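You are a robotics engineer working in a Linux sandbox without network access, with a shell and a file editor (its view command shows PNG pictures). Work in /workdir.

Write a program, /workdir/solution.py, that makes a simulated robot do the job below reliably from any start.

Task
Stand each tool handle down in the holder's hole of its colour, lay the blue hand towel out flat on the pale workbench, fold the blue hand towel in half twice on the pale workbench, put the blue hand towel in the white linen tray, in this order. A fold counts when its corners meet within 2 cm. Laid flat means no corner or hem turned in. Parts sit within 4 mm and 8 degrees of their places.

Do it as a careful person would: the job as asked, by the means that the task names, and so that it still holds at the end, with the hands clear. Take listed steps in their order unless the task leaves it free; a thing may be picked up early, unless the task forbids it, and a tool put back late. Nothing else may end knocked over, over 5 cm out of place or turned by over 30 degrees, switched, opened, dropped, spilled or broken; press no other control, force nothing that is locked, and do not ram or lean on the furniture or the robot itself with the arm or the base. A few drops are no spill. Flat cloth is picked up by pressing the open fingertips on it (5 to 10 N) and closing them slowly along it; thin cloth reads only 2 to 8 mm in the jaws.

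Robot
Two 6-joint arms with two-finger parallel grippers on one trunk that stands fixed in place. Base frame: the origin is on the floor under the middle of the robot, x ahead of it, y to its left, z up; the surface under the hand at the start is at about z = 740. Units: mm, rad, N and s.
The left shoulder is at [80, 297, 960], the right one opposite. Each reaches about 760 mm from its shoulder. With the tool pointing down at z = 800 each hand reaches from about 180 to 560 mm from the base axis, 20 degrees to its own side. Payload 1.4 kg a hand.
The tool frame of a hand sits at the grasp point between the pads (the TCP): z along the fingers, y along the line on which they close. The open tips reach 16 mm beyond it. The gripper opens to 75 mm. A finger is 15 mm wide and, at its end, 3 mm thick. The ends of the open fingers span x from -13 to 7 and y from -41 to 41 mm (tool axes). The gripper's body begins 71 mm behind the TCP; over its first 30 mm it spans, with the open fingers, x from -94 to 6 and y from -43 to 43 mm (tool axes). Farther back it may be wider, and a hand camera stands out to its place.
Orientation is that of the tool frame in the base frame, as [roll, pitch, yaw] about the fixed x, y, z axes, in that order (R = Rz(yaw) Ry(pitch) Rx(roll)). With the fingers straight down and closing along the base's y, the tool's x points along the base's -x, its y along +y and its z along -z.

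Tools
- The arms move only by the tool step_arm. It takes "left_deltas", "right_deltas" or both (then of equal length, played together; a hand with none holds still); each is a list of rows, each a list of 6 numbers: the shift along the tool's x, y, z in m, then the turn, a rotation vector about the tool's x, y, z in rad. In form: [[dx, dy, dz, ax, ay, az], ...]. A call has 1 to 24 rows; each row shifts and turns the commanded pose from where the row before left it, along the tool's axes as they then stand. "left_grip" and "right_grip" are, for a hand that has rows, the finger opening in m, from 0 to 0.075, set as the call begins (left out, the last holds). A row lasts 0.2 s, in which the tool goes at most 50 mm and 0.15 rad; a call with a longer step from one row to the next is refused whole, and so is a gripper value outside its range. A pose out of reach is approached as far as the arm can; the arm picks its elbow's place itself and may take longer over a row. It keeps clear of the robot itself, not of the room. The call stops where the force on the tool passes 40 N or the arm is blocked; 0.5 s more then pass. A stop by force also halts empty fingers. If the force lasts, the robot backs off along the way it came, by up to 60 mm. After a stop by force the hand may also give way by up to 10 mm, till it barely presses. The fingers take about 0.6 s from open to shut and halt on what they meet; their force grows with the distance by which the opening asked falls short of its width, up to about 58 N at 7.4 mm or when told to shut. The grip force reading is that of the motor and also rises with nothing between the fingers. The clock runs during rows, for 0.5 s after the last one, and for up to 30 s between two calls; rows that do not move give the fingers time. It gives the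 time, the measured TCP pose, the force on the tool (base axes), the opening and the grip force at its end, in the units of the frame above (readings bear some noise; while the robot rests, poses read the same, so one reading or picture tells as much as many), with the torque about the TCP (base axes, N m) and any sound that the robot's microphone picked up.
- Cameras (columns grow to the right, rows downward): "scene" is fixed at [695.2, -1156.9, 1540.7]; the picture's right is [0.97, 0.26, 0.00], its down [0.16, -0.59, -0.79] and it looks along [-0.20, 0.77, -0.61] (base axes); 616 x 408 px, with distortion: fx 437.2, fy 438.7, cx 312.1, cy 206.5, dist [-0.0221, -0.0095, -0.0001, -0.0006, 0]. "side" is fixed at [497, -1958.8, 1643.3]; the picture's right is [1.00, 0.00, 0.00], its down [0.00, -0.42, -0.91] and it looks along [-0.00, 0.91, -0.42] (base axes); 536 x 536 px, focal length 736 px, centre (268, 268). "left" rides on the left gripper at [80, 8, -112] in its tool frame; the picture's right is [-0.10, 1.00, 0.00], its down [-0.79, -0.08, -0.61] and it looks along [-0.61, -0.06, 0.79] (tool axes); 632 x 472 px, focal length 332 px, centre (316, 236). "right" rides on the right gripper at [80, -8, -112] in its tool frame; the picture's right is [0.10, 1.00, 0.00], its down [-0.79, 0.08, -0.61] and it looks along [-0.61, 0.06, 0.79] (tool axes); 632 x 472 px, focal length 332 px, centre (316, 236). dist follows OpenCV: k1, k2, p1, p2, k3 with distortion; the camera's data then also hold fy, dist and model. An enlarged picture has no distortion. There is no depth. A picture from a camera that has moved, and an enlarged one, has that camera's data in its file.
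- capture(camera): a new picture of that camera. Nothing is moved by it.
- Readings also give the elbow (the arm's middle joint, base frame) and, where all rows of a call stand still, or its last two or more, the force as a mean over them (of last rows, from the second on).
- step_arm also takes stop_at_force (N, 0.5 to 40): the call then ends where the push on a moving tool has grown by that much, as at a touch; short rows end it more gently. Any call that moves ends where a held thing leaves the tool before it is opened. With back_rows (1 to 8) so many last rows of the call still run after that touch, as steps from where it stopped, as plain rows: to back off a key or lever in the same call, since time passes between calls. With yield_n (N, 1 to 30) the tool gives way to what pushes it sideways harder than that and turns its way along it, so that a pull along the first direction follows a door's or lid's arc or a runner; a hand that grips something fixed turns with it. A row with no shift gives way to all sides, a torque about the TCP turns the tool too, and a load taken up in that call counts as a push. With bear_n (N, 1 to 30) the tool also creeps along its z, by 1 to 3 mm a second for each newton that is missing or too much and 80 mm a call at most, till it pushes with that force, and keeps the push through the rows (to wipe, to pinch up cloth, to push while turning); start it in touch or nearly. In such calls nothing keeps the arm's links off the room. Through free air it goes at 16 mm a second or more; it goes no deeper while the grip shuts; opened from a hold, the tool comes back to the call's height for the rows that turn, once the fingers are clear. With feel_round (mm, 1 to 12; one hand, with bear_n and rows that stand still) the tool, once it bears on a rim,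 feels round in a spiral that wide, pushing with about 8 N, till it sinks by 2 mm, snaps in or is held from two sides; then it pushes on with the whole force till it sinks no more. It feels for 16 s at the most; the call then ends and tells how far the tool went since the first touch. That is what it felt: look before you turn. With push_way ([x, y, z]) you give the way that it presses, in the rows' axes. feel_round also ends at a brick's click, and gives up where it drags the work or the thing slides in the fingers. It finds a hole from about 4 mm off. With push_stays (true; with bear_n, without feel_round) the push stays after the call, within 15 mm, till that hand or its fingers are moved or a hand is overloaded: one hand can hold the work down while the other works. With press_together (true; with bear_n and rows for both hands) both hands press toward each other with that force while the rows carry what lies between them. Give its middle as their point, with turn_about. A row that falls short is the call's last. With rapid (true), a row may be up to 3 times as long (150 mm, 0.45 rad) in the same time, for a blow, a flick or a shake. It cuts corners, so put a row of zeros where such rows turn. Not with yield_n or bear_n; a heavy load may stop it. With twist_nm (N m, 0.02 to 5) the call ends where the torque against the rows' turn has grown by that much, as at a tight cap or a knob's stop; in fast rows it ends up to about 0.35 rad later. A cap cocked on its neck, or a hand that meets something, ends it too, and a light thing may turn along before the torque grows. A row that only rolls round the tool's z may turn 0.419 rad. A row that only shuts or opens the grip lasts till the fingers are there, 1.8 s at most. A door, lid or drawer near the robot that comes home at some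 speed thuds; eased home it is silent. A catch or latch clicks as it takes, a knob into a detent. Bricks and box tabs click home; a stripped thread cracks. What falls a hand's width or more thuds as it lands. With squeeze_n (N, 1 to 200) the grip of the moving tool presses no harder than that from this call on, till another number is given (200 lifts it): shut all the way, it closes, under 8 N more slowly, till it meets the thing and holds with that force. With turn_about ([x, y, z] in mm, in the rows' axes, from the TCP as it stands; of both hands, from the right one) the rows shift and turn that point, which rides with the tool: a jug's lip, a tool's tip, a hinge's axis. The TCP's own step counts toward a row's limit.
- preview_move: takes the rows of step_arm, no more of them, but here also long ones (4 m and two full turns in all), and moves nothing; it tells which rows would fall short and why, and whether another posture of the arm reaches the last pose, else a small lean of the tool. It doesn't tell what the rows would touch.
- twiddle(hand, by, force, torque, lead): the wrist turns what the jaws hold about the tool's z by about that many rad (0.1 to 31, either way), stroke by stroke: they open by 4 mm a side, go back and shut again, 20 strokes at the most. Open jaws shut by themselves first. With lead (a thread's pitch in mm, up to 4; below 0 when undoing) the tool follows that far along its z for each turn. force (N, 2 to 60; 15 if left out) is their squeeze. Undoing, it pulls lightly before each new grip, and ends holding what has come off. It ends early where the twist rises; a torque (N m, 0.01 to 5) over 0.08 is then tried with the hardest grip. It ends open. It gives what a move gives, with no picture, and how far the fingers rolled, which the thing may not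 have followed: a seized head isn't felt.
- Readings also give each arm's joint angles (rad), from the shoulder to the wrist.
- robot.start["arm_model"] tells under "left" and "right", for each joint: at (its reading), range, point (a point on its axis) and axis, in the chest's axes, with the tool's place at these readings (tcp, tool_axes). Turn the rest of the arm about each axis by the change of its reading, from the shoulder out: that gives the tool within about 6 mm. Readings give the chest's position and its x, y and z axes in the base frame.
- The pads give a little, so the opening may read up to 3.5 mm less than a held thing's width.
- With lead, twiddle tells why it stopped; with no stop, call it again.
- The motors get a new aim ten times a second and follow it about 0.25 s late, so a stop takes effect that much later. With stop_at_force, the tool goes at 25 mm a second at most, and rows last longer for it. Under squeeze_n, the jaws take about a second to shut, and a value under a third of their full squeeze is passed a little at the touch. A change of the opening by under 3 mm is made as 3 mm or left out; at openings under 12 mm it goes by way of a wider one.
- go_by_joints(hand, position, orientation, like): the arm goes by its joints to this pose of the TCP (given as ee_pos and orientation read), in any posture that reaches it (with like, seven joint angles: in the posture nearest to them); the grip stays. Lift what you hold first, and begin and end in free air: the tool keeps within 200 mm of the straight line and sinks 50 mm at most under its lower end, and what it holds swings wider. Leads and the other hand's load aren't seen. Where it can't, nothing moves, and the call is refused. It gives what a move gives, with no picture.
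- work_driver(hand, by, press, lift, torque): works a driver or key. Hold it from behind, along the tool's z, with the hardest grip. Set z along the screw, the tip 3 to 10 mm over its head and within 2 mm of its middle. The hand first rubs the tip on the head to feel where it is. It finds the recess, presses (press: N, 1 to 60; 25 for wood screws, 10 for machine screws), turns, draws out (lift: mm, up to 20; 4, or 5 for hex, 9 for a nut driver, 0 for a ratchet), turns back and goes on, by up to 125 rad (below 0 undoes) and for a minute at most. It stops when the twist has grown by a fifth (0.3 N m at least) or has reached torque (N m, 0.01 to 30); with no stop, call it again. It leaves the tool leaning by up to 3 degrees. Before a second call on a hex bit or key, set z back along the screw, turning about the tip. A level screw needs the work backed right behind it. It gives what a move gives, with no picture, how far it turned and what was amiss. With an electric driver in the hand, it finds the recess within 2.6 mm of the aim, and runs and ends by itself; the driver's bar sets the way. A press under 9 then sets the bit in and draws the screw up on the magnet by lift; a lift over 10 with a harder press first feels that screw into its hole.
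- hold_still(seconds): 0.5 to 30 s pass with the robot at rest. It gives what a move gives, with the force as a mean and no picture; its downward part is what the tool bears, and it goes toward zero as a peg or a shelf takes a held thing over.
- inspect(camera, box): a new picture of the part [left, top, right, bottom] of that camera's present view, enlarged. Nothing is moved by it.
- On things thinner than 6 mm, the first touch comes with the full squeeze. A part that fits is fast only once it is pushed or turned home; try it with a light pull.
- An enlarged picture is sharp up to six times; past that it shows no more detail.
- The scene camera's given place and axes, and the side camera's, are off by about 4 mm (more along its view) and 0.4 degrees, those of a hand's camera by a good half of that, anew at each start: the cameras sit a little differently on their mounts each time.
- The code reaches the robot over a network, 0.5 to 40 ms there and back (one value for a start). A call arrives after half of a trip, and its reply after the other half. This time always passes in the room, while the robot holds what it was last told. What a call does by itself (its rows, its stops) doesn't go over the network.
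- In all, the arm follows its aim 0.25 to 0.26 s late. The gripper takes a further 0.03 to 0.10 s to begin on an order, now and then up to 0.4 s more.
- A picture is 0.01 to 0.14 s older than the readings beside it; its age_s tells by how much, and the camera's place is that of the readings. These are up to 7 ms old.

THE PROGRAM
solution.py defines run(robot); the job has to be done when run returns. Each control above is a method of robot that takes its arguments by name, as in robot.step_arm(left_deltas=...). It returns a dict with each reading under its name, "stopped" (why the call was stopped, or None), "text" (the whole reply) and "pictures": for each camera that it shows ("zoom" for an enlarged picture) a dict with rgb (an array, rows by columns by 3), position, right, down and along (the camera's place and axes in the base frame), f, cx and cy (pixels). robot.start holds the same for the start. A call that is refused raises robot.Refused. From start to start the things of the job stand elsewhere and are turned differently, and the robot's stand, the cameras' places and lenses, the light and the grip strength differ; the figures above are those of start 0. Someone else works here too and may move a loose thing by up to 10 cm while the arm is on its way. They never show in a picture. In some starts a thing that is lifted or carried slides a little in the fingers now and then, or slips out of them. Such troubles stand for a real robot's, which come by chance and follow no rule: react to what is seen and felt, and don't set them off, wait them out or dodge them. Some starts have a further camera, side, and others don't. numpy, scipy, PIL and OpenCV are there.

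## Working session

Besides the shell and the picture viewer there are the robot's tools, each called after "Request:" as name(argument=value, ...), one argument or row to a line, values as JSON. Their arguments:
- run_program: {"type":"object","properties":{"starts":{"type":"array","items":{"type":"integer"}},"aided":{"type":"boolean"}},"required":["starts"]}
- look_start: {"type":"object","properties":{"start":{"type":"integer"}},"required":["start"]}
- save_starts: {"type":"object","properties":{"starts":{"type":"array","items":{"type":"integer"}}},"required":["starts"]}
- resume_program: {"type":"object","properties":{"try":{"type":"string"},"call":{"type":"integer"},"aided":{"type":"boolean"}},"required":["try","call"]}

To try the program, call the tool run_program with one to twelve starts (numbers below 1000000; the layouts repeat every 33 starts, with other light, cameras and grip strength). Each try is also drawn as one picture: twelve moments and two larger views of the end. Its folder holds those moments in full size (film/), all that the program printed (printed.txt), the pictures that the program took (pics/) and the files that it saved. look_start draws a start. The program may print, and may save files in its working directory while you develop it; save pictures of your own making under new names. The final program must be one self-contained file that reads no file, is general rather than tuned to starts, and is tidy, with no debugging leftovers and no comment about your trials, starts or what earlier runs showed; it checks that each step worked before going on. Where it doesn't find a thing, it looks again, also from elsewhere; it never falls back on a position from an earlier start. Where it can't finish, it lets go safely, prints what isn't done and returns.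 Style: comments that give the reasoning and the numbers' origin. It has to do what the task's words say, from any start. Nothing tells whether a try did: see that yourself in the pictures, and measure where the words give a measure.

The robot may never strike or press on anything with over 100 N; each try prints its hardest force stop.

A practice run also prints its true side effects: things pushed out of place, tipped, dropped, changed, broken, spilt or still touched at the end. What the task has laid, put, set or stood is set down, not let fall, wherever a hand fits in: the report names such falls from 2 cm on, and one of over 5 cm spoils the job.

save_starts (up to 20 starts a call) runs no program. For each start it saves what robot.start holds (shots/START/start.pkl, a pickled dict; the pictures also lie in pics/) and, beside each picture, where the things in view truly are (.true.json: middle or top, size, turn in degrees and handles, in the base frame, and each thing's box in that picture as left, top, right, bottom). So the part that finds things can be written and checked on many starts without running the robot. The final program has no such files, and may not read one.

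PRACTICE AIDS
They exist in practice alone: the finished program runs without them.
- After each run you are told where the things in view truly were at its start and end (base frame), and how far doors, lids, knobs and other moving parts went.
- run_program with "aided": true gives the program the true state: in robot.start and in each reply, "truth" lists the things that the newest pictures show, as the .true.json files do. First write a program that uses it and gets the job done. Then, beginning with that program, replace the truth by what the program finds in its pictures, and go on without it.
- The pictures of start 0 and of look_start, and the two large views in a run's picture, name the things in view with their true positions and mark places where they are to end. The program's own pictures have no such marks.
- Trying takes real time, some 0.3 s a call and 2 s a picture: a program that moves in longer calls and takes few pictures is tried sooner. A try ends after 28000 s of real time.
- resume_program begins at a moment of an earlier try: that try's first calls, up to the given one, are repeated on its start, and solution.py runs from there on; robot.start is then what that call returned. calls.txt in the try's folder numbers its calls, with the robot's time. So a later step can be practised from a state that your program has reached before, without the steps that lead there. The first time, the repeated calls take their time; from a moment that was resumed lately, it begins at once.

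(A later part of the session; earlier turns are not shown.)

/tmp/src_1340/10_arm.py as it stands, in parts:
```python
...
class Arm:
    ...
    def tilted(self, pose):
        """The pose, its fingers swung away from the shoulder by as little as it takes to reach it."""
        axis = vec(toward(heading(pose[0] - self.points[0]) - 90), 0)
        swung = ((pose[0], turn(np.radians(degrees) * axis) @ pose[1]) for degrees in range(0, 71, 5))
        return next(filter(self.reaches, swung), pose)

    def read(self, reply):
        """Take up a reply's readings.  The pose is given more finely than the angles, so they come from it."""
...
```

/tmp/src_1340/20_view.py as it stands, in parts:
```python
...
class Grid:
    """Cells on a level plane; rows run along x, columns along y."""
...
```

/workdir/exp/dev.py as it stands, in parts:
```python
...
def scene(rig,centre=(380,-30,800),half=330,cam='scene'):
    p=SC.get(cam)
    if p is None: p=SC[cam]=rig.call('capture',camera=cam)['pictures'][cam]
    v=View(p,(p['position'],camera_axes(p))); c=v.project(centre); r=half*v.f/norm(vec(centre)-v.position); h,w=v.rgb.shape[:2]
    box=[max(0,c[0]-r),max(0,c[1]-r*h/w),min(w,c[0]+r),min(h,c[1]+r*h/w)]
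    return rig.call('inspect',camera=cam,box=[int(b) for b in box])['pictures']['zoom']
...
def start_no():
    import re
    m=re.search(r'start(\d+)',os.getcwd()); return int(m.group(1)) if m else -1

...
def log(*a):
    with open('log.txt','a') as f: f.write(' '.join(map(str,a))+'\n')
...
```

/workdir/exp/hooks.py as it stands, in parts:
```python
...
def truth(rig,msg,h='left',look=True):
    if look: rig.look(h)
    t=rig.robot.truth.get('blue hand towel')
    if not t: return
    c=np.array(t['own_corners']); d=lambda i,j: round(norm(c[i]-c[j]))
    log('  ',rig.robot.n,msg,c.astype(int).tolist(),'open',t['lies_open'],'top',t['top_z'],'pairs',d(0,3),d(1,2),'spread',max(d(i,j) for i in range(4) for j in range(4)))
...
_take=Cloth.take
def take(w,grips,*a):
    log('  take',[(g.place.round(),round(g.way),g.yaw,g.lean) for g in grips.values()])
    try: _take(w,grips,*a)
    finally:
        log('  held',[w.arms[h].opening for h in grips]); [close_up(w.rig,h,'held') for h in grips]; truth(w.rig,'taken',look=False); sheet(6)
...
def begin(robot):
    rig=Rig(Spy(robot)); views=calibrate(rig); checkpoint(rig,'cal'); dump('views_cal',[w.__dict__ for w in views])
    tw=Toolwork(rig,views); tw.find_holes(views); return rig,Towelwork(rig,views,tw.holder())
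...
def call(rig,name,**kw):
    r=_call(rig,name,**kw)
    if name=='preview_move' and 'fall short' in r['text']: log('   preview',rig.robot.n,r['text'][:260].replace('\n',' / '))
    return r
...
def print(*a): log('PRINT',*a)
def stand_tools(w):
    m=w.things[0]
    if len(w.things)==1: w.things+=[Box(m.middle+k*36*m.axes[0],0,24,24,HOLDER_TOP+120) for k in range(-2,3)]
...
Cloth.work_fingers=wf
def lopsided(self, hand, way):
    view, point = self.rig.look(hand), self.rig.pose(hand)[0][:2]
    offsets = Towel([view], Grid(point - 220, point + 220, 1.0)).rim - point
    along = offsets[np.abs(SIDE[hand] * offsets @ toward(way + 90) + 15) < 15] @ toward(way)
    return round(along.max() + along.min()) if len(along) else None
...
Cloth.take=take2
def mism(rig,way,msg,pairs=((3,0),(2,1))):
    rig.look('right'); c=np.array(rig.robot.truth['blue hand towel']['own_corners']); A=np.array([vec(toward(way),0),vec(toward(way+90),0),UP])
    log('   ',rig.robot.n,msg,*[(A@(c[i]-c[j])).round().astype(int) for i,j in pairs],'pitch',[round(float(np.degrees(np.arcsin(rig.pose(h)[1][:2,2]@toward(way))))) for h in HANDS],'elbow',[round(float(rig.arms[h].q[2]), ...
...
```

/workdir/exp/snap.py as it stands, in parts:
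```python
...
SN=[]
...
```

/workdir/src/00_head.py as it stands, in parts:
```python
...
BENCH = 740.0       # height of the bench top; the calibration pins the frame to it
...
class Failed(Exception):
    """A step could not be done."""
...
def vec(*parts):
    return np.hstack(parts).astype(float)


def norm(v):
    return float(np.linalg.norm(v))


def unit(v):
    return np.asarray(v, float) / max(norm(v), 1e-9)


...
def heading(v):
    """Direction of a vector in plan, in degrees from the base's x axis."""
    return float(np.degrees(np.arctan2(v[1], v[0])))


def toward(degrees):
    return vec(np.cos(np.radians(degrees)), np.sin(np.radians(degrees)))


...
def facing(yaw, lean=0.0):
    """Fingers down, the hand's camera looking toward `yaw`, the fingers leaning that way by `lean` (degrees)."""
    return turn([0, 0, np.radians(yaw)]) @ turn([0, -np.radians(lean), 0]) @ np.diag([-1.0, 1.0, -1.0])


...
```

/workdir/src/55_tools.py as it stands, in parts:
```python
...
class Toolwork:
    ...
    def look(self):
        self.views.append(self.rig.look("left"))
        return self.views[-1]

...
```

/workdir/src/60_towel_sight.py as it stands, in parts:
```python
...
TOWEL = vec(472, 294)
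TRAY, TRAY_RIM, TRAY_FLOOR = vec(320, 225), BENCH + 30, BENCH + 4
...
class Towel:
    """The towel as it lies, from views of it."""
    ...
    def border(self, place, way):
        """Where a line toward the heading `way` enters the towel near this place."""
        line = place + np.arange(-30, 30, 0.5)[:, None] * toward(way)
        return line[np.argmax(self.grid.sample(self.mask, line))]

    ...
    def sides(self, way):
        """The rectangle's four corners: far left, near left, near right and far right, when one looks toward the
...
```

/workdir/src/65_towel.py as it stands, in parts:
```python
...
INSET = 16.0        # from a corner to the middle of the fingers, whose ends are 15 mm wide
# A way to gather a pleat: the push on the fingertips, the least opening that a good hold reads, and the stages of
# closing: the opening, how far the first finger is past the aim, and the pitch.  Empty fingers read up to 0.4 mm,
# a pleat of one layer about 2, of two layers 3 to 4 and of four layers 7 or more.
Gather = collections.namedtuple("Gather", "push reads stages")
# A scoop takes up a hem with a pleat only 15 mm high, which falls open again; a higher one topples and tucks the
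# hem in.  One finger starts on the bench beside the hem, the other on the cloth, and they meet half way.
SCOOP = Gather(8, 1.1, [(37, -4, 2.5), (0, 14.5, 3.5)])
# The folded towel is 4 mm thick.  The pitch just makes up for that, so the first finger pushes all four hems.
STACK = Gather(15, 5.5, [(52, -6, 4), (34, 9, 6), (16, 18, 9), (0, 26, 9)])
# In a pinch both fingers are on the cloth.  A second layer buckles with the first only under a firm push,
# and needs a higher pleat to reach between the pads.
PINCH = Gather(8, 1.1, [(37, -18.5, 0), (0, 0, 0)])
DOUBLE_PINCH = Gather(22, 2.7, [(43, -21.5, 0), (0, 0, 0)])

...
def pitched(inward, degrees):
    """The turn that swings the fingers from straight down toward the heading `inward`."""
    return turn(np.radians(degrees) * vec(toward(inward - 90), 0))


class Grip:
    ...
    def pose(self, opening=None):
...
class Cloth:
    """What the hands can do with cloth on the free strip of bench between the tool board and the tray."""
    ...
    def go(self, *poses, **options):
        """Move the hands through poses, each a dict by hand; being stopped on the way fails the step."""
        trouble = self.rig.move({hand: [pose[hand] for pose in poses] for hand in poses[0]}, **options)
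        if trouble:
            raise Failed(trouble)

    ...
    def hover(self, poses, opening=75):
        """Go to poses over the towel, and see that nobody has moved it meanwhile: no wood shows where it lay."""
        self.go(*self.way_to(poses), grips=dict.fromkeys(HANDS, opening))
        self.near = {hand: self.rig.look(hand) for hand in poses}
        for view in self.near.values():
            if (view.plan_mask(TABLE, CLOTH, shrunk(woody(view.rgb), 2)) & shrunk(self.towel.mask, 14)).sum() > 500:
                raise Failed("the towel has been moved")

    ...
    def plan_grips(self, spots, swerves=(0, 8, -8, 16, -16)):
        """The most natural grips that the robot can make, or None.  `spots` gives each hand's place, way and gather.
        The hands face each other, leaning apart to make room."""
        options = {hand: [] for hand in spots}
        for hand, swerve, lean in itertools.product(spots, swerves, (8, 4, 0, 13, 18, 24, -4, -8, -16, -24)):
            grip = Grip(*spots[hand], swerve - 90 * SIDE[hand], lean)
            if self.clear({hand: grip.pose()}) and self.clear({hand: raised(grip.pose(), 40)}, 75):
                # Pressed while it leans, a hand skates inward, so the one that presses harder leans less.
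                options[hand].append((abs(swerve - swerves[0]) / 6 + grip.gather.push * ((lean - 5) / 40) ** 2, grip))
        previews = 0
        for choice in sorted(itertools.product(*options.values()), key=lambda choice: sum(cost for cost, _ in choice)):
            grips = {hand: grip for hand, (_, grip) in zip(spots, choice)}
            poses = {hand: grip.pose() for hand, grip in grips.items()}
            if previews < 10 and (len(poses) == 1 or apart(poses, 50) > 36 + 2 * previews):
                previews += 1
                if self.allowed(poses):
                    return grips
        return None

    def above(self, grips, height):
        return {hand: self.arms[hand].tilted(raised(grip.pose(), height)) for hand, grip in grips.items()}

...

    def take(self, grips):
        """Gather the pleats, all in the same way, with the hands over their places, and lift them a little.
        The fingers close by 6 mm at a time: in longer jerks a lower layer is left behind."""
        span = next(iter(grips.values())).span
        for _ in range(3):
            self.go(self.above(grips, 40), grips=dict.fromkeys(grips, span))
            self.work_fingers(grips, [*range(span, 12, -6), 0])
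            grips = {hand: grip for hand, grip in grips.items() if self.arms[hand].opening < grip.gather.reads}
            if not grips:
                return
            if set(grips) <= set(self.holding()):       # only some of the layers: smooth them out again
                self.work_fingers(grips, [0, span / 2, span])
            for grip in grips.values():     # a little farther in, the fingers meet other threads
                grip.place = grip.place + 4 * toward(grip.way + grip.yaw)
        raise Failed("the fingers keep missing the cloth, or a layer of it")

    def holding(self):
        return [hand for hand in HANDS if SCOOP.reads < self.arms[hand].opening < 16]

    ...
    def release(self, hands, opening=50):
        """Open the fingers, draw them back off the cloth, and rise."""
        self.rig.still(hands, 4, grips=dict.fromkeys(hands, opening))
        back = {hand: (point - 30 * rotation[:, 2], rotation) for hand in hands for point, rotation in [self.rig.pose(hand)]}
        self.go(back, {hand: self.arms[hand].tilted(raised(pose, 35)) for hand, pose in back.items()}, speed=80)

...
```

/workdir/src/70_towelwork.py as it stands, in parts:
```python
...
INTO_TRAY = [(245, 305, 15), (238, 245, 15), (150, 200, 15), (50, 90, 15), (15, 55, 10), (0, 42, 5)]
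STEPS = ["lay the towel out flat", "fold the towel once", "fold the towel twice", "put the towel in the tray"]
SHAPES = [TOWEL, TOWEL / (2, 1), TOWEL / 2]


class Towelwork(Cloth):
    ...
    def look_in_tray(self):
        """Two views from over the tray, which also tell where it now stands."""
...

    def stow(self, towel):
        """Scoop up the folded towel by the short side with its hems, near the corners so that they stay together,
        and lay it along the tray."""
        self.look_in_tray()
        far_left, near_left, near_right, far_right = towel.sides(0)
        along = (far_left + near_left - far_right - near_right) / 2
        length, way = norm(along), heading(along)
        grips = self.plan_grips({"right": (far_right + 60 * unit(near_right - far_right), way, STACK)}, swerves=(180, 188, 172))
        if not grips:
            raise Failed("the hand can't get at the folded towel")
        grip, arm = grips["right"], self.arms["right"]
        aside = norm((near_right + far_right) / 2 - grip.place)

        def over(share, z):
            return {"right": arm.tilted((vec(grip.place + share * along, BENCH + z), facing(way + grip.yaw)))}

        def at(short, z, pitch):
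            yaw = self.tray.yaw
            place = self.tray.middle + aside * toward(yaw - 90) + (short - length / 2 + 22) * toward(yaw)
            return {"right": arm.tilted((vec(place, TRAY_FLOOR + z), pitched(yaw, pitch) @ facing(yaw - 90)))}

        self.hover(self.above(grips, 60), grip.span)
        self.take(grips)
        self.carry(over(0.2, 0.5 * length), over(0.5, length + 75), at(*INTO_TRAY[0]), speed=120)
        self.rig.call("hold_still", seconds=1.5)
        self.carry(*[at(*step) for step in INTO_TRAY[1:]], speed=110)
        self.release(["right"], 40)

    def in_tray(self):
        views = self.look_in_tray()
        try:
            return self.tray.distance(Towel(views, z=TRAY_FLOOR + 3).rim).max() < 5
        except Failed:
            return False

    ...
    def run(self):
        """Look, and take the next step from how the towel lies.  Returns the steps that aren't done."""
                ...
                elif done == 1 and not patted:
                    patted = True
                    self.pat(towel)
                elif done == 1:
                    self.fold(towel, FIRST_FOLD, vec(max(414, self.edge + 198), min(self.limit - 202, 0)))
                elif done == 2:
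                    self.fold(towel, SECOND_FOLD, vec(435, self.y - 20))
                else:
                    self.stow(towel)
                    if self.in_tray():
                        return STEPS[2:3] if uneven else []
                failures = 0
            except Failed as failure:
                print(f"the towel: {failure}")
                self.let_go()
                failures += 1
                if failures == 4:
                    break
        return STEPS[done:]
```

```bash
cd /workdir && cp -r src /tmp/src_1520 && python3 - <<'E'
import re
p='src/65_towel.py'; s=open(p).read()
s=s.replace('''# A way to gather a pleat: the push on the fingertips, the least opening that a good hold reads, and the stages of
# closing: the opening, how far the first finger is past the aim, and the pitch.  Empty fingers read up to 0.4 mm,
# a pleat of one layer about 2, of two layers 3 to 4 and of four layers 7 or more.
Gather = collections.namedtuple("Gather", "push reads stages")''','''# A way to gather a pleat: the push on the fingertips, the least and most that a good hold reads, and the stages of
# closing: the opening, how far the first finger is past the aim, and the pitch.  Empty fingers read up to 0.4 mm,
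# a pleat of one layer about 2, of two layers 3 to 4 and of four layers 7 to 9.
Gather = collections.namedtuple("Gather", "push least most stages")''')
s=s.replace("SCOOP = Gather(8, 1.1, [","SCOOP = Gather(8, 1.1, 16, [")
s=s.replace('''# The folded towel is 4 mm thick.  The pitch just makes up for that, so the first finger pushes all four hems.
STACK = Gather(15, 5.5, [(52, -6, 4), (34, 9, 6), (16, 18, 9), (0, 26, 9)])''','''# The folded towel is 4 mm thick.  The pitch just makes up for that, so the first finger pushes all four hems while
# the second holds them down.  A wider reading is a pleat with a flat top, inside which the lowest layer is loose.
STACK = Gather(15, 6.3, 10.3, [(46, -5, 5), (30, 9, 7.5), (16, 21, 11), (0, 36, 11)])''')
s=s.replace("PINCH = Gather(8, 1.1, [","PINCH = Gather(8, 1.1, 16, [").replace("DOUBLE_PINCH = Gather(22, 2.7, [","DOUBLE_PINCH = Gather(22, 2.7, 16, [")
s=s.replace("def take(self, grips):","def take(self, grips, tries=3):").replace("""        for _ in range(3):
            self.go(self.above(grips, 40)""","""        for left in reversed(range(tries)):
            self.go(self.above(grips, 40)""")
s=s.replace("if self.arms[hand].opening < grip.gather.reads}","if not grip.gather.least < self.arms[hand].opening < grip.gather.most}")
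s=s.replace("if set(grips) <= set(self.holding()): ","if left and set(grips) <= set(self.holding()): ")
s=s.replace("SCOOP.reads < self.arms[hand].opening < 16","SCOOP.least < self.arms[hand].opening < SCOOP.most")
open(p,'w').write(s)

p='src/70_towelwork.py'; s=open(p).read()
a=s.index("    def stow(self"); b=s.index("    def in_tray")
s=s[:a]+'''    def lift_stack(self, towel, gather, from_corners):
        """Scoop up the folded towel by the short side with its hems, near the corners so that they stay together.
        Returns the poses that raise it off the bench, and how far the hold is from the middle of that side."""
        far_left, near_left, near_right, far_right = towel.sides(0)
        along = (far_left + near_left - far_right - near_right) / 2
        way, place = heading(along), far_right + from_corners * unit(near_right - far_right)
        grips = self.plan_grips({"right": (place, way, gather)}, swerves=(180, 188, 172))
        if not grips:
            raise Failed("the hand can't get at the folded towel")
        grip = grips["right"]
        self.hover(self.above(grips, 60), grip.span)
        grip.place = Towel([self.near["right"]], Grid(place - 100, place + 100, 0.5)).border(place, way)
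        self.take(grips, tries=1)
        rise = [{"right": self.arms["right"].tilted((vec(place + share * along, BENCH + z), facing(way + grip.yaw)))}
                for share, z in ((0.2, 0.5 * norm(along)), (0.5, norm(along) + 75))]
        return rise, norm(near_right - far_right) / 2 - from_corners

    def lay_stack(self, rise, aside, middle, yaw, floor):
        poses = []
        for short, z, pitch in INTO_TRAY:
            place = middle + aside * toward(yaw - 90) + (short + 22 - TOWEL[0] / 4) * toward(yaw)
            poses.append({"right": self.arms["right"].tilted((vec(place, floor + z), pitched(yaw, pitch) @ facing(yaw - 90)))})
        self.carry(*rise, poses[0], speed=120)
        self.rig.call("hold_still", seconds=1.5)
        self.carry(*poses[1:], speed=110)
        self.release(["right"], 40)

    def stow(self, towel, failures):
        """Lay the folded towel along the tray.  Each new try takes it at another place, and the last makes do with
        whatever hold it gets."""
        self.look_in_tray()
        gather = STACK if failures < PATIENCE - 1 else STACK._replace(least=SCOOP.least, most=SCOOP.most)
        self.lay_stack(*self.lift_stack(towel, gather, 44 + 6 * failures), self.tray.middle, self.tray.yaw, TRAY_FLOOR)

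'''+s[b:]
s=s.replace("self.stow(towel)","self.stow(towel, failures)").replace("if failures == 4:","if failures == PATIENCE:")
s=s.replace("SHAPES = [TOWEL, TOWEL / (2, 1), TOWEL / 2]\n","SHAPES = [TOWEL, TOWEL / (2, 1), TOWEL / 2]\nPATIENCE = 4        # failed steps in a row\n")
open(p,'w').write(s)

p='src/65_towel.py'; s=open(p).read()
s=s.replace("options[hand].append((abs(swerve - swerves[0]) / 6 + grip.gather.push * ((lean - 5) / 40) ** 2, grip))","options[hand].append((abs(swerve - swerves[0]) / 6 + grip.gather.push * ((lean - 5) / 40) ** 2, grip))")
open(p,'w').write(s)
p='exp/hooks.py'; s=open(p).read()
s=s.replace("def take(w,grips,*a):","def take(w,grips,**a):").replace("try: _take(w,grips,*a)","try: _take(w,grips,**a)")
a=s.index("def lopsided"); b=s.index("def mism")
s=s[:a]+s[b:]
open(p,'w').write(s)
E
sed -n 130,146p src/40_calib.py
cat > exp/t83.py <<'E'
LIMIT=13
_s2=Cloth.survey
def s2(w):
    if NS[0]>=LIMIT: raise RuntimeError('enough')
    _s2(w)
Cloth.survey=s2
SHORT=STACK
LONG=Gather(15,6.3,10.3,[(72,-4,3.3),(46,20,5),(30,35,7.5),(16,48,11),(0,63,11)])
BENCHED=[0]
_pg=Cloth.plan_grips
def pg(w,spots,**k):
    g=_pg(w,spots,**k)
    if g and g.get('right') and g['right'].gather.push==15: g['right'].lean=8
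    return g
Cloth.plan_grips=pg
def layers(w,way,msg):
    w.rig.look('right'); c=np.array(w.rig.robot.truth['blue hand towel']['own_corners'])[[3,0,1,2]]; sp=round(max(norm(a-b) for a in c for b in c)); c=c-w.rig.pose('right')[0]
    log('   ',w.rig.robot.n,msg,'along',(c[:,:2]@toward(way)).round(),'across',(c[:,:2]@toward(way-90)).round(),'z',c[:,2].round(),'spread',sp)
def stow(w,towel,failures):
    gather=[SHORT,LONG][(start_no()+BENCHED[0])%2]; way=heading(towel.sides(0)[0]-towel.sides(0)[3])
    log('STOW','short' if gather is SHORT else 'long','tray' if BENCHED[0] else 'bench',failures)
    if BENCHED[0]: w.look_in_tray()
    layers(w,way,'before')
    rise,aside=w.lift_stack(towel,gather,44+6*failures); layers(w,way,'held')
    target=(w.tray.middle,w.tray.yaw,TRAY_FLOOR) if BENCHED[0] else (vec(435,w.y-20),90,BENCH); n=[0]
    def carry(*a,**k):
        Cloth.carry(w,*a,**k); n[0]+=1; layers(w,target[1],['hang','laid'][n[0]-1])
        if n[0]==1: SN.append(cv2.resize(scene(w.rig,w.rig.pose('right')[0]-(0,0,110),260)['rgb'][...,:3],(400,299)))
    w.carry=carry
    try: w.lay_stack(rise,aside,*target)
    finally: del w.carry
    BENCHED[0]+=1
Towelwork.stow=stow
_it=Towelwork.in_tray
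Towelwork.in_tray=lambda w: BENCHED[0]>1 and _it(w)
def main(robot):
    rig,w=begin(robot); stand_tools(w); log('edge',w.edge,'limit',w.limit,'tray',w.tray and (w.tray.middle,w.tray.yaw)); print('left over',w.run())
E
./build.sh exp/snap.py exp/hooks.py exp/t83.py && echo ok; python3 -c "
import re
print(re.search(r'start(\d+)','/workdir/runs/125_start467').group(1))"; grep -n "start_no" exp/t*.py | head -5
```

```text
    shots = [(hand, rig.arms[hand].links(), rig.robot.start["pictures"][hand]) for hand in HANDS]
    for k in range(len(SURVEY)):
        x, y, z, yaw, lean = SURVEY[k]
        left = vec(x, y, z), facing(yaw, lean)
        x, y, z, yaw, lean = SURVEY[(k + len(SURVEY) // 2) % len(SURVEY)]
        rig.move({"left": left, "right": (vec(x, -y, z), facing(-yaw, lean))}, grips={hand: 75 for hand in HANDS})
        rig.calm()
        shots += [(hand, rig.arms[hand].links(), rig.call("capture", camera=hand)["pictures"][hand]) for hand in HANDS]
    rig.gripper, misfit = fit_errors(rig.arms, shots)
    for hand in HANDS:      # the gripper's body is a neutral grey; it is made to read 48
        body = [picture["rgb"][-70:-5, 200:450, :3] for seen_by, _, picture in shots if seen_by == hand]
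        rig.gains[hand] = 48 / np.mean(body, axis=(0, 1, 2))
    print(f"calibrated: pictures agree within {misfit:.2f} mm")
    arms = rig.arms
    return [View(picture, arms[hand].camera_pose(arms[hand].true_pose(links)), rig.gripper[hand], rig.gains[hand])
            for hand, links, picture in shots]

ok
467
exp/t16.py:2:    t=time.time(); print(os.getcwd()); v=(start_no()//33-1)%6
exp/t17.py:10:    t=time.time(); v=start_no()//33%6
exp/t17r.py:10:    t=time.time(); v=start_no()//33%6
exp/t37.py:2:    n=start_no(); rig,w=revive(robot,f'057_start{n}/cp_p0'); T=Towel(load_views(f'057_start{n}/views_0'))
exp/t38.py:13:    n=start_no(); rig,w=revive(robot,f'057_start{n}/cp_p0')
```

Request:
run_program(
  starts=[496,497,499,502,515],
  aided=true,
)

```text
start 496: the program ran to its end; ended at 590 s after 463 calls; force stops 0; side effects: none; picture: runs/127_start496/film.png
truly, at the start (base frame, mm): clay tool holder middle [512.0, 290.0, 771.0], turned -90.0 degrees; red round brush middle [252.0, 295.0, 767.0], turned 135.0 degrees; blue flat brush middle [297.0, 296.0, 767.0], turned 135.0 degrees; green loop tool middle [342.0, 293.0, 767.0], turned 134.0 degrees; yellow ball tool middle [387.0, 295.0, 767.0], turned 139.0 degrees; black paddle tool middle [432.0, 294.0, 767.0], turned 137.0 degrees; blue hand towel middle [371.0, -108.0, 757.0], its own corners [[438.0, -85.0, 741.0], [466.0, -171.0, 789.0], [339.0, -223.0, 741.0], [176.0, -31.0, 734.0]], 35% lying open; pale workbench top [532.0, -100.0, 740.0], turned -90.0 degrees; kit tray top [396.0, -505.0, 744.0], turned -87.0 degrees; tool rest middle [342.0, 324.0, 757.0], turned -90.0 degrees; tool board middle [387.0, 290.0, 744.0], turned -90.0 degrees
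truly, at the end (base frame, mm): clay tool holder middle [512.0, 290.0, 771.0], turned -90.0 degrees; red round brush middle [252.0, 295.0, 767.0], turned 135.0 degrees; blue flat brush middle [297.0, 296.0, 767.0], turned 135.0 degrees; green loop tool middle [342.0, 293.0, 767.0], turned 134.0 degrees; yellow ball tool middle [387.0, 295.0, 767.0], turned 139.0 degrees; black paddle tool middle [432.0, 294.0, 767.0], turned 137.0 degrees; blue hand towel middle [353.0, -501.0, 750.0], its own corners [[243.0, -554.0, 745.0], [250.0, -577.0, 761.0], [275.0, -579.0, 755.0], [273.0, -535.0, 745.0]], 26% lying open; pale workbench top [532.0, -100.0, 740.0], turned -90.0 degrees; kit tray top [396.0, -505.0, 744.0], turned -87.0 degrees; tool rest middle [342.0, 324.0, 757.0], turned -90.0 degrees; tool board middle [387.0, 290.0, 744.0], turned -90.0 degrees; white linen tray middle [396.0, -505.0, 755.0], turned -87.0 degrees; teal t-shirt middle [734.0, -516.0, 770.0], its own corners (two of the hem, then the upper outer ends) [[813.0, -508.0, 741.0], [732.0, -476.0, 747.0], [717.0, -430.0, 741.0], [815.0, -584.0, 741.0]], the middle of its top edge [640.0, -528.0, 742.0], 17% lying open

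start 497: the program ran to its end; ended at 465 s after 342 calls; force stops 0; side effects: none; picture: runs/127_start497/film.png
truly, at the start (base frame, mm): clay tool holder middle [512.0, 240.0, 771.0], turned -90.0 degrees; red round brush middle [252.0, 245.0, 767.0], turned 135.0 degrees; blue flat brush middle [297.0, 246.0, 767.0], turned 135.0 degrees; green loop tool middle [342.0, 243.0, 767.0], turned 134.0 degrees; yellow ball tool middle [387.0, 245.0, 767.0], turned 139.0 degrees; black paddle tool middle [432.0, 244.0, 767.0], turned 137.0 degrees; blue hand towel middle [371.0, -158.0, 757.0], its own corners [[438.0, -135.0, 741.0], [466.0, -221.0, 789.0], [339.0, -272.0, 741.0], [176.0, -81.0, 734.0]], 35% lying open; pale workbench top [532.0, -150.0, 740.0], turned -90.0 degrees; kit tray top [425.0, -437.0, 744.0], turned -96.0 degrees; tool rest middle [342.0, 274.0, 757.0], turned -90.0 degrees; tool board middle [387.0, 240.0, 744.0], turned -90.0 degrees
truly, at the end (base frame, mm): clay tool holder middle [512.0, 240.0, 771.0], turned -90.0 degrees; red round brush middle [252.0, 245.0, 767.0], turned 135.0 degrees; blue flat brush middle [297.0, 246.0, 767.0], turned 135.0 degrees; green loop tool middle [342.0, 243.0, 767.0], turned 134.0 degrees; yellow ball tool middle [387.0, 245.0, 767.0], turned 139.0 degrees; black paddle tool middle [432.0, 244.0, 767.0], turned 137.0 degrees; blue hand towel middle [396.0, -428.0, 752.0], its own corners [[297.0, -491.0, 745.0], [297.0, -493.0, 747.0], [296.0, -484.0, 746.0], [297.0, -473.0, 745.0]], 24% lying open; pale workbench top [532.0, -150.0, 740.0], turned -90.0 degrees; kit tray top [425.0, -437.0, 744.0], turned -96.0 degrees; tool rest middle [342.0, 274.0, 757.0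], turned -90.0 degrees; tool board middle [387.0, 240.0, 744.0], turned -90.0 degrees; white linen tray middle [425.0, -437.0, 755.0], turned -96.0 degrees; teal t-shirt middle [730.0, -565.0, 770.0], its own corners (two of the hem, then the upper outer ends) [[772.0, -498.0, 741.0], [697.0, -543.0, 747.0], [652.0, -526.0, 741.0], [833.0, -543.0, 741.0]], the middle of its top edge [682.0, -647.0, 742.0], 17% lying open

start 499: the program ran to its end; ended at 421 s after 328 calls; force stops 0; side effects: none; picture: runs/127_start499/film.png
truly, at the start (base frame, mm): clay tool holder middle [512.0, 290.0, 771.0], turned -90.0 degrees; red round brush middle [252.0, 295.0, 767.0], turned 135.0 degrees; blue flat brush middle [297.0, 296.0, 767.0], turned 135.0 degrees; green loop tool middle [342.0, 293.0, 767.0], turned 134.0 degrees; yellow ball tool middle [387.0, 295.0, 767.0], turned 139.0 degrees; black paddle tool middle [432.0, 294.0, 767.0], turned 137.0 degrees; blue hand towel middle [371.0, -108.0, 757.0], its own corners [[438.0, -85.0, 741.0], [466.0, -171.0, 789.0], [339.0, -223.0, 741.0], [176.0, -31.0, 734.0]], 35% lying open; pale workbench top [532.0, -100.0, 740.0], turned -90.0 degrees; kit tray top [397.0, -487.0, 744.0], turned -81.0 degrees; tool rest middle [342.0, 324.0, 757.0], turned -90.0 degrees; tool board middle [387.0, 290.0, 744.0], turned -90.0 degrees
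truly, at the end (base frame, mm): clay tool holder middle [512.0, 290.0, 771.0], turned -90.0 degrees; red round brush middle [252.0, 295.0, 767.0], turned 135.0 degrees; blue flat brush middle [297.0, 296.0, 767.0], turned 135.0 degrees; green loop tool middle [342.0, 293.0, 767.0], turned 134.0 degrees; yellow ball tool middle [387.0, 295.0, 767.0], turned 139.0 degrees; black paddle tool middle [432.0, 294.0, 767.0], turned 137.0 degrees; blue hand towel middle [361.0, -480.0, 752.0], its own corners [[285.0, -565.0, 745.0], [277.0, -567.0, 748.0], [274.0, -564.0, 745.0], [278.0, -535.0, 745.0]], 24% lying open; pale workbench top [532.0, -100.0, 740.0], turned -90.0 degrees; kit tray top [397.0, -487.0, 744.0], turned -81.0 degrees; tool rest middle [342.0, 324.0, 757.0], turned -90.0 degrees; tool board middle [387.0, 290.0, 744.0], turned -90.0 degrees; white linen tray middle [397.0, -487.0, 755.0], turned -81.0 degrees; teal t-shirt middle [742.0, -509.0, 772.0], its own corners (two of the hem, then the upper outer ends) [[777.0, -457.0, 741.0], [726.0, -514.0, 741.0], [630.0, -521.0, 747.0], [693.0, -452.0, 753.0]], the middle of its top edge [621.0, -522.0, 744.0], 19% lying open

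start 502: the program ran to its end; ended at 412 s after 323 calls; force stops 0; side effects: none; picture: runs/127_start502/film.png
truly, at the start (base frame, mm): clay tool holder middle [512.0, 340.0, 771.0], turned -90.0 degrees; red round brush middle [252.0, 345.0, 767.0], turned 135.0 degrees; blue flat brush middle [297.0, 346.0, 767.0], turned 135.0 degrees; green loop tool middle [342.0, 343.0, 767.0], turned 134.0 degrees; yellow ball tool middle [387.0, 345.0, 767.0], turned 139.0 degrees; black paddle tool middle [432.0, 344.0, 767.0], turned 137.0 degrees; blue hand towel middle [371.0, -58.0, 757.0], its own corners [[438.0, -35.0, 741.0], [466.0, -121.0, 789.0], [339.0, -173.0, 741.0], [176.0, 19.0, 734.0]], 35% lying open; pale workbench top [532.0, -50.0, 740.0], turned -90.0 degrees; kit tray top [376.0, -347.0, 744.0], turned -90.0 degrees; tool rest middle [342.0, 374.0, 757.0], turned -90.0 degrees; tool board middle [387.0, 340.0, 744.0], turned -90.0 degrees; white linen tray middle [376.0, -347.0, 755.0], turned -90.0 degrees
truly, at the end (base frame, mm): clay tool holder middle [512.0, 340.0, 771.0], turned -90.0 degrees; red round brush middle [252.0, 345.0, 767.0], turned 135.0 degrees; blue flat brush middle [297.0, 346.0, 767.0], turned 135.0 degrees; green loop tool middle [342.0, 343.0, 767.0], turned 134.0 degrees; yellow ball tool middle [387.0, 345.0, 767.0], turned 139.0 degrees; black paddle tool middle [432.0, 344.0, 767.0], turned 137.0 degrees; blue hand towel middle [329.0, -348.0, 753.0], its own corners [[228.0, -412.0, 745.0], [225.0, -412.0, 747.0], [271.0, -417.0, 762.0], [247.0, -391.0, 745.0]], 22% lying open; pale workbench top [532.0, -50.0, 740.0], turned -90.0 degrees; kit tray top [376.0, -347.0, 744.0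], turned -90.0 degrees; tool rest middle [342.0, 374.0, 757.0], turned -90.0 degrees; tool board middle [387.0, 340.0, 744.0], turned -90.0 degrees; white linen tray middle [376.0, -347.0, 755.0], turned -90.0 degrees; teal t-shirt middle [744.0, -462.0, 772.0], its own corners (two of the hem, then the upper outer ends) [[792.0, -421.0, 741.0], [728.0, -462.0, 741.0], [633.0, -445.0, 747.0], [713.0, -394.0, 753.0]], the middle of its top edge [625.0, -443.0, 744.0], 19% lying open

start 515: the program ran to its end; ended at 502 s after 357 calls; force stops 0; side effects: none; picture: runs/127_start515/film.png
truly, at the start (base frame, mm): clay tool holder middle [562.0, 240.0, 771.0], turned -90.0 degrees; red round brush middle [302.0, 245.0, 767.0], turned 135.0 degrees; blue flat brush middle [347.0, 246.0, 767.0], turned 135.0 degrees; green loop tool middle [392.0, 243.0, 767.0], turned 134.0 degrees; yellow ball tool middle [437.0, 245.0, 767.0], turned 139.0 degrees; black paddle tool middle [482.0, 244.0, 767.0], turned 137.0 degrees; blue hand towel middle [421.0, -159.0, 757.0], its own corners [[488.0, -135.0, 741.0], [516.0, -221.0, 789.0], [389.0, -273.0, 741.0], [226.0, -81.0, 734.0]], 35% lying open; pale workbench top [582.0, -150.0, 740.0], turned -90.0 degrees; kit tray top [438.0, -491.0, 744.0], turned -106.0 degrees; tool rest middle [392.0, 274.0, 757.0], turned -90.0 degrees; tool board middle [437.0, 240.0, 744.0], turned -90.0 degrees
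truly, at the end (base frame, mm): clay tool holder middle [562.0, 240.0, 771.0], turned -90.0 degrees; red round brush middle [302.0, 245.0, 767.0], turned 135.0 degrees; blue flat brush middle [347.0, 246.0, 767.0], turned 135.0 degrees; green loop tool middle [392.0, 243.0, 767.0], turned 134.0 degrees; yellow ball tool middle [437.0, 245.0, 767.0], turned 139.0 degrees; black paddle tool middle [482.0, 244.0, 767.0], turned 137.0 degrees; blue hand towel middle [418.0, -482.0, 754.0], its own corners [[302.0, -524.0, 745.0], [301.0, -524.0, 746.0], [302.0, -519.0, 745.0], [332.0, -493.0, 745.0]], 24% lying open; pale workbench top [582.0, -150.0, 740.0], turned -90.0 degrees; kit tray top [438.0, -491.0, 744.0], turned -106.0 degrees; tool rest middle [392.0, 274.0, 757.0], turned -90.0 degrees; tool board middle [437.0, 240.0, 744.0], turned -90.0 degrees; white linen tray middle [438.0, -491.0, 755.0], turned -106.0 degrees; teal t-shirt middle [767.0, -568.0, 772.0], its own corners (two of the hem, then the upper outer ends) [[705.0, -565.0, 741.0], [779.0, -579.0, 741.0], [836.0, -656.0, 747.0], [743.0, -639.0, 753.0]], the middle of its top edge [841.0, -663.0, 744.0], 19% lying open
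```

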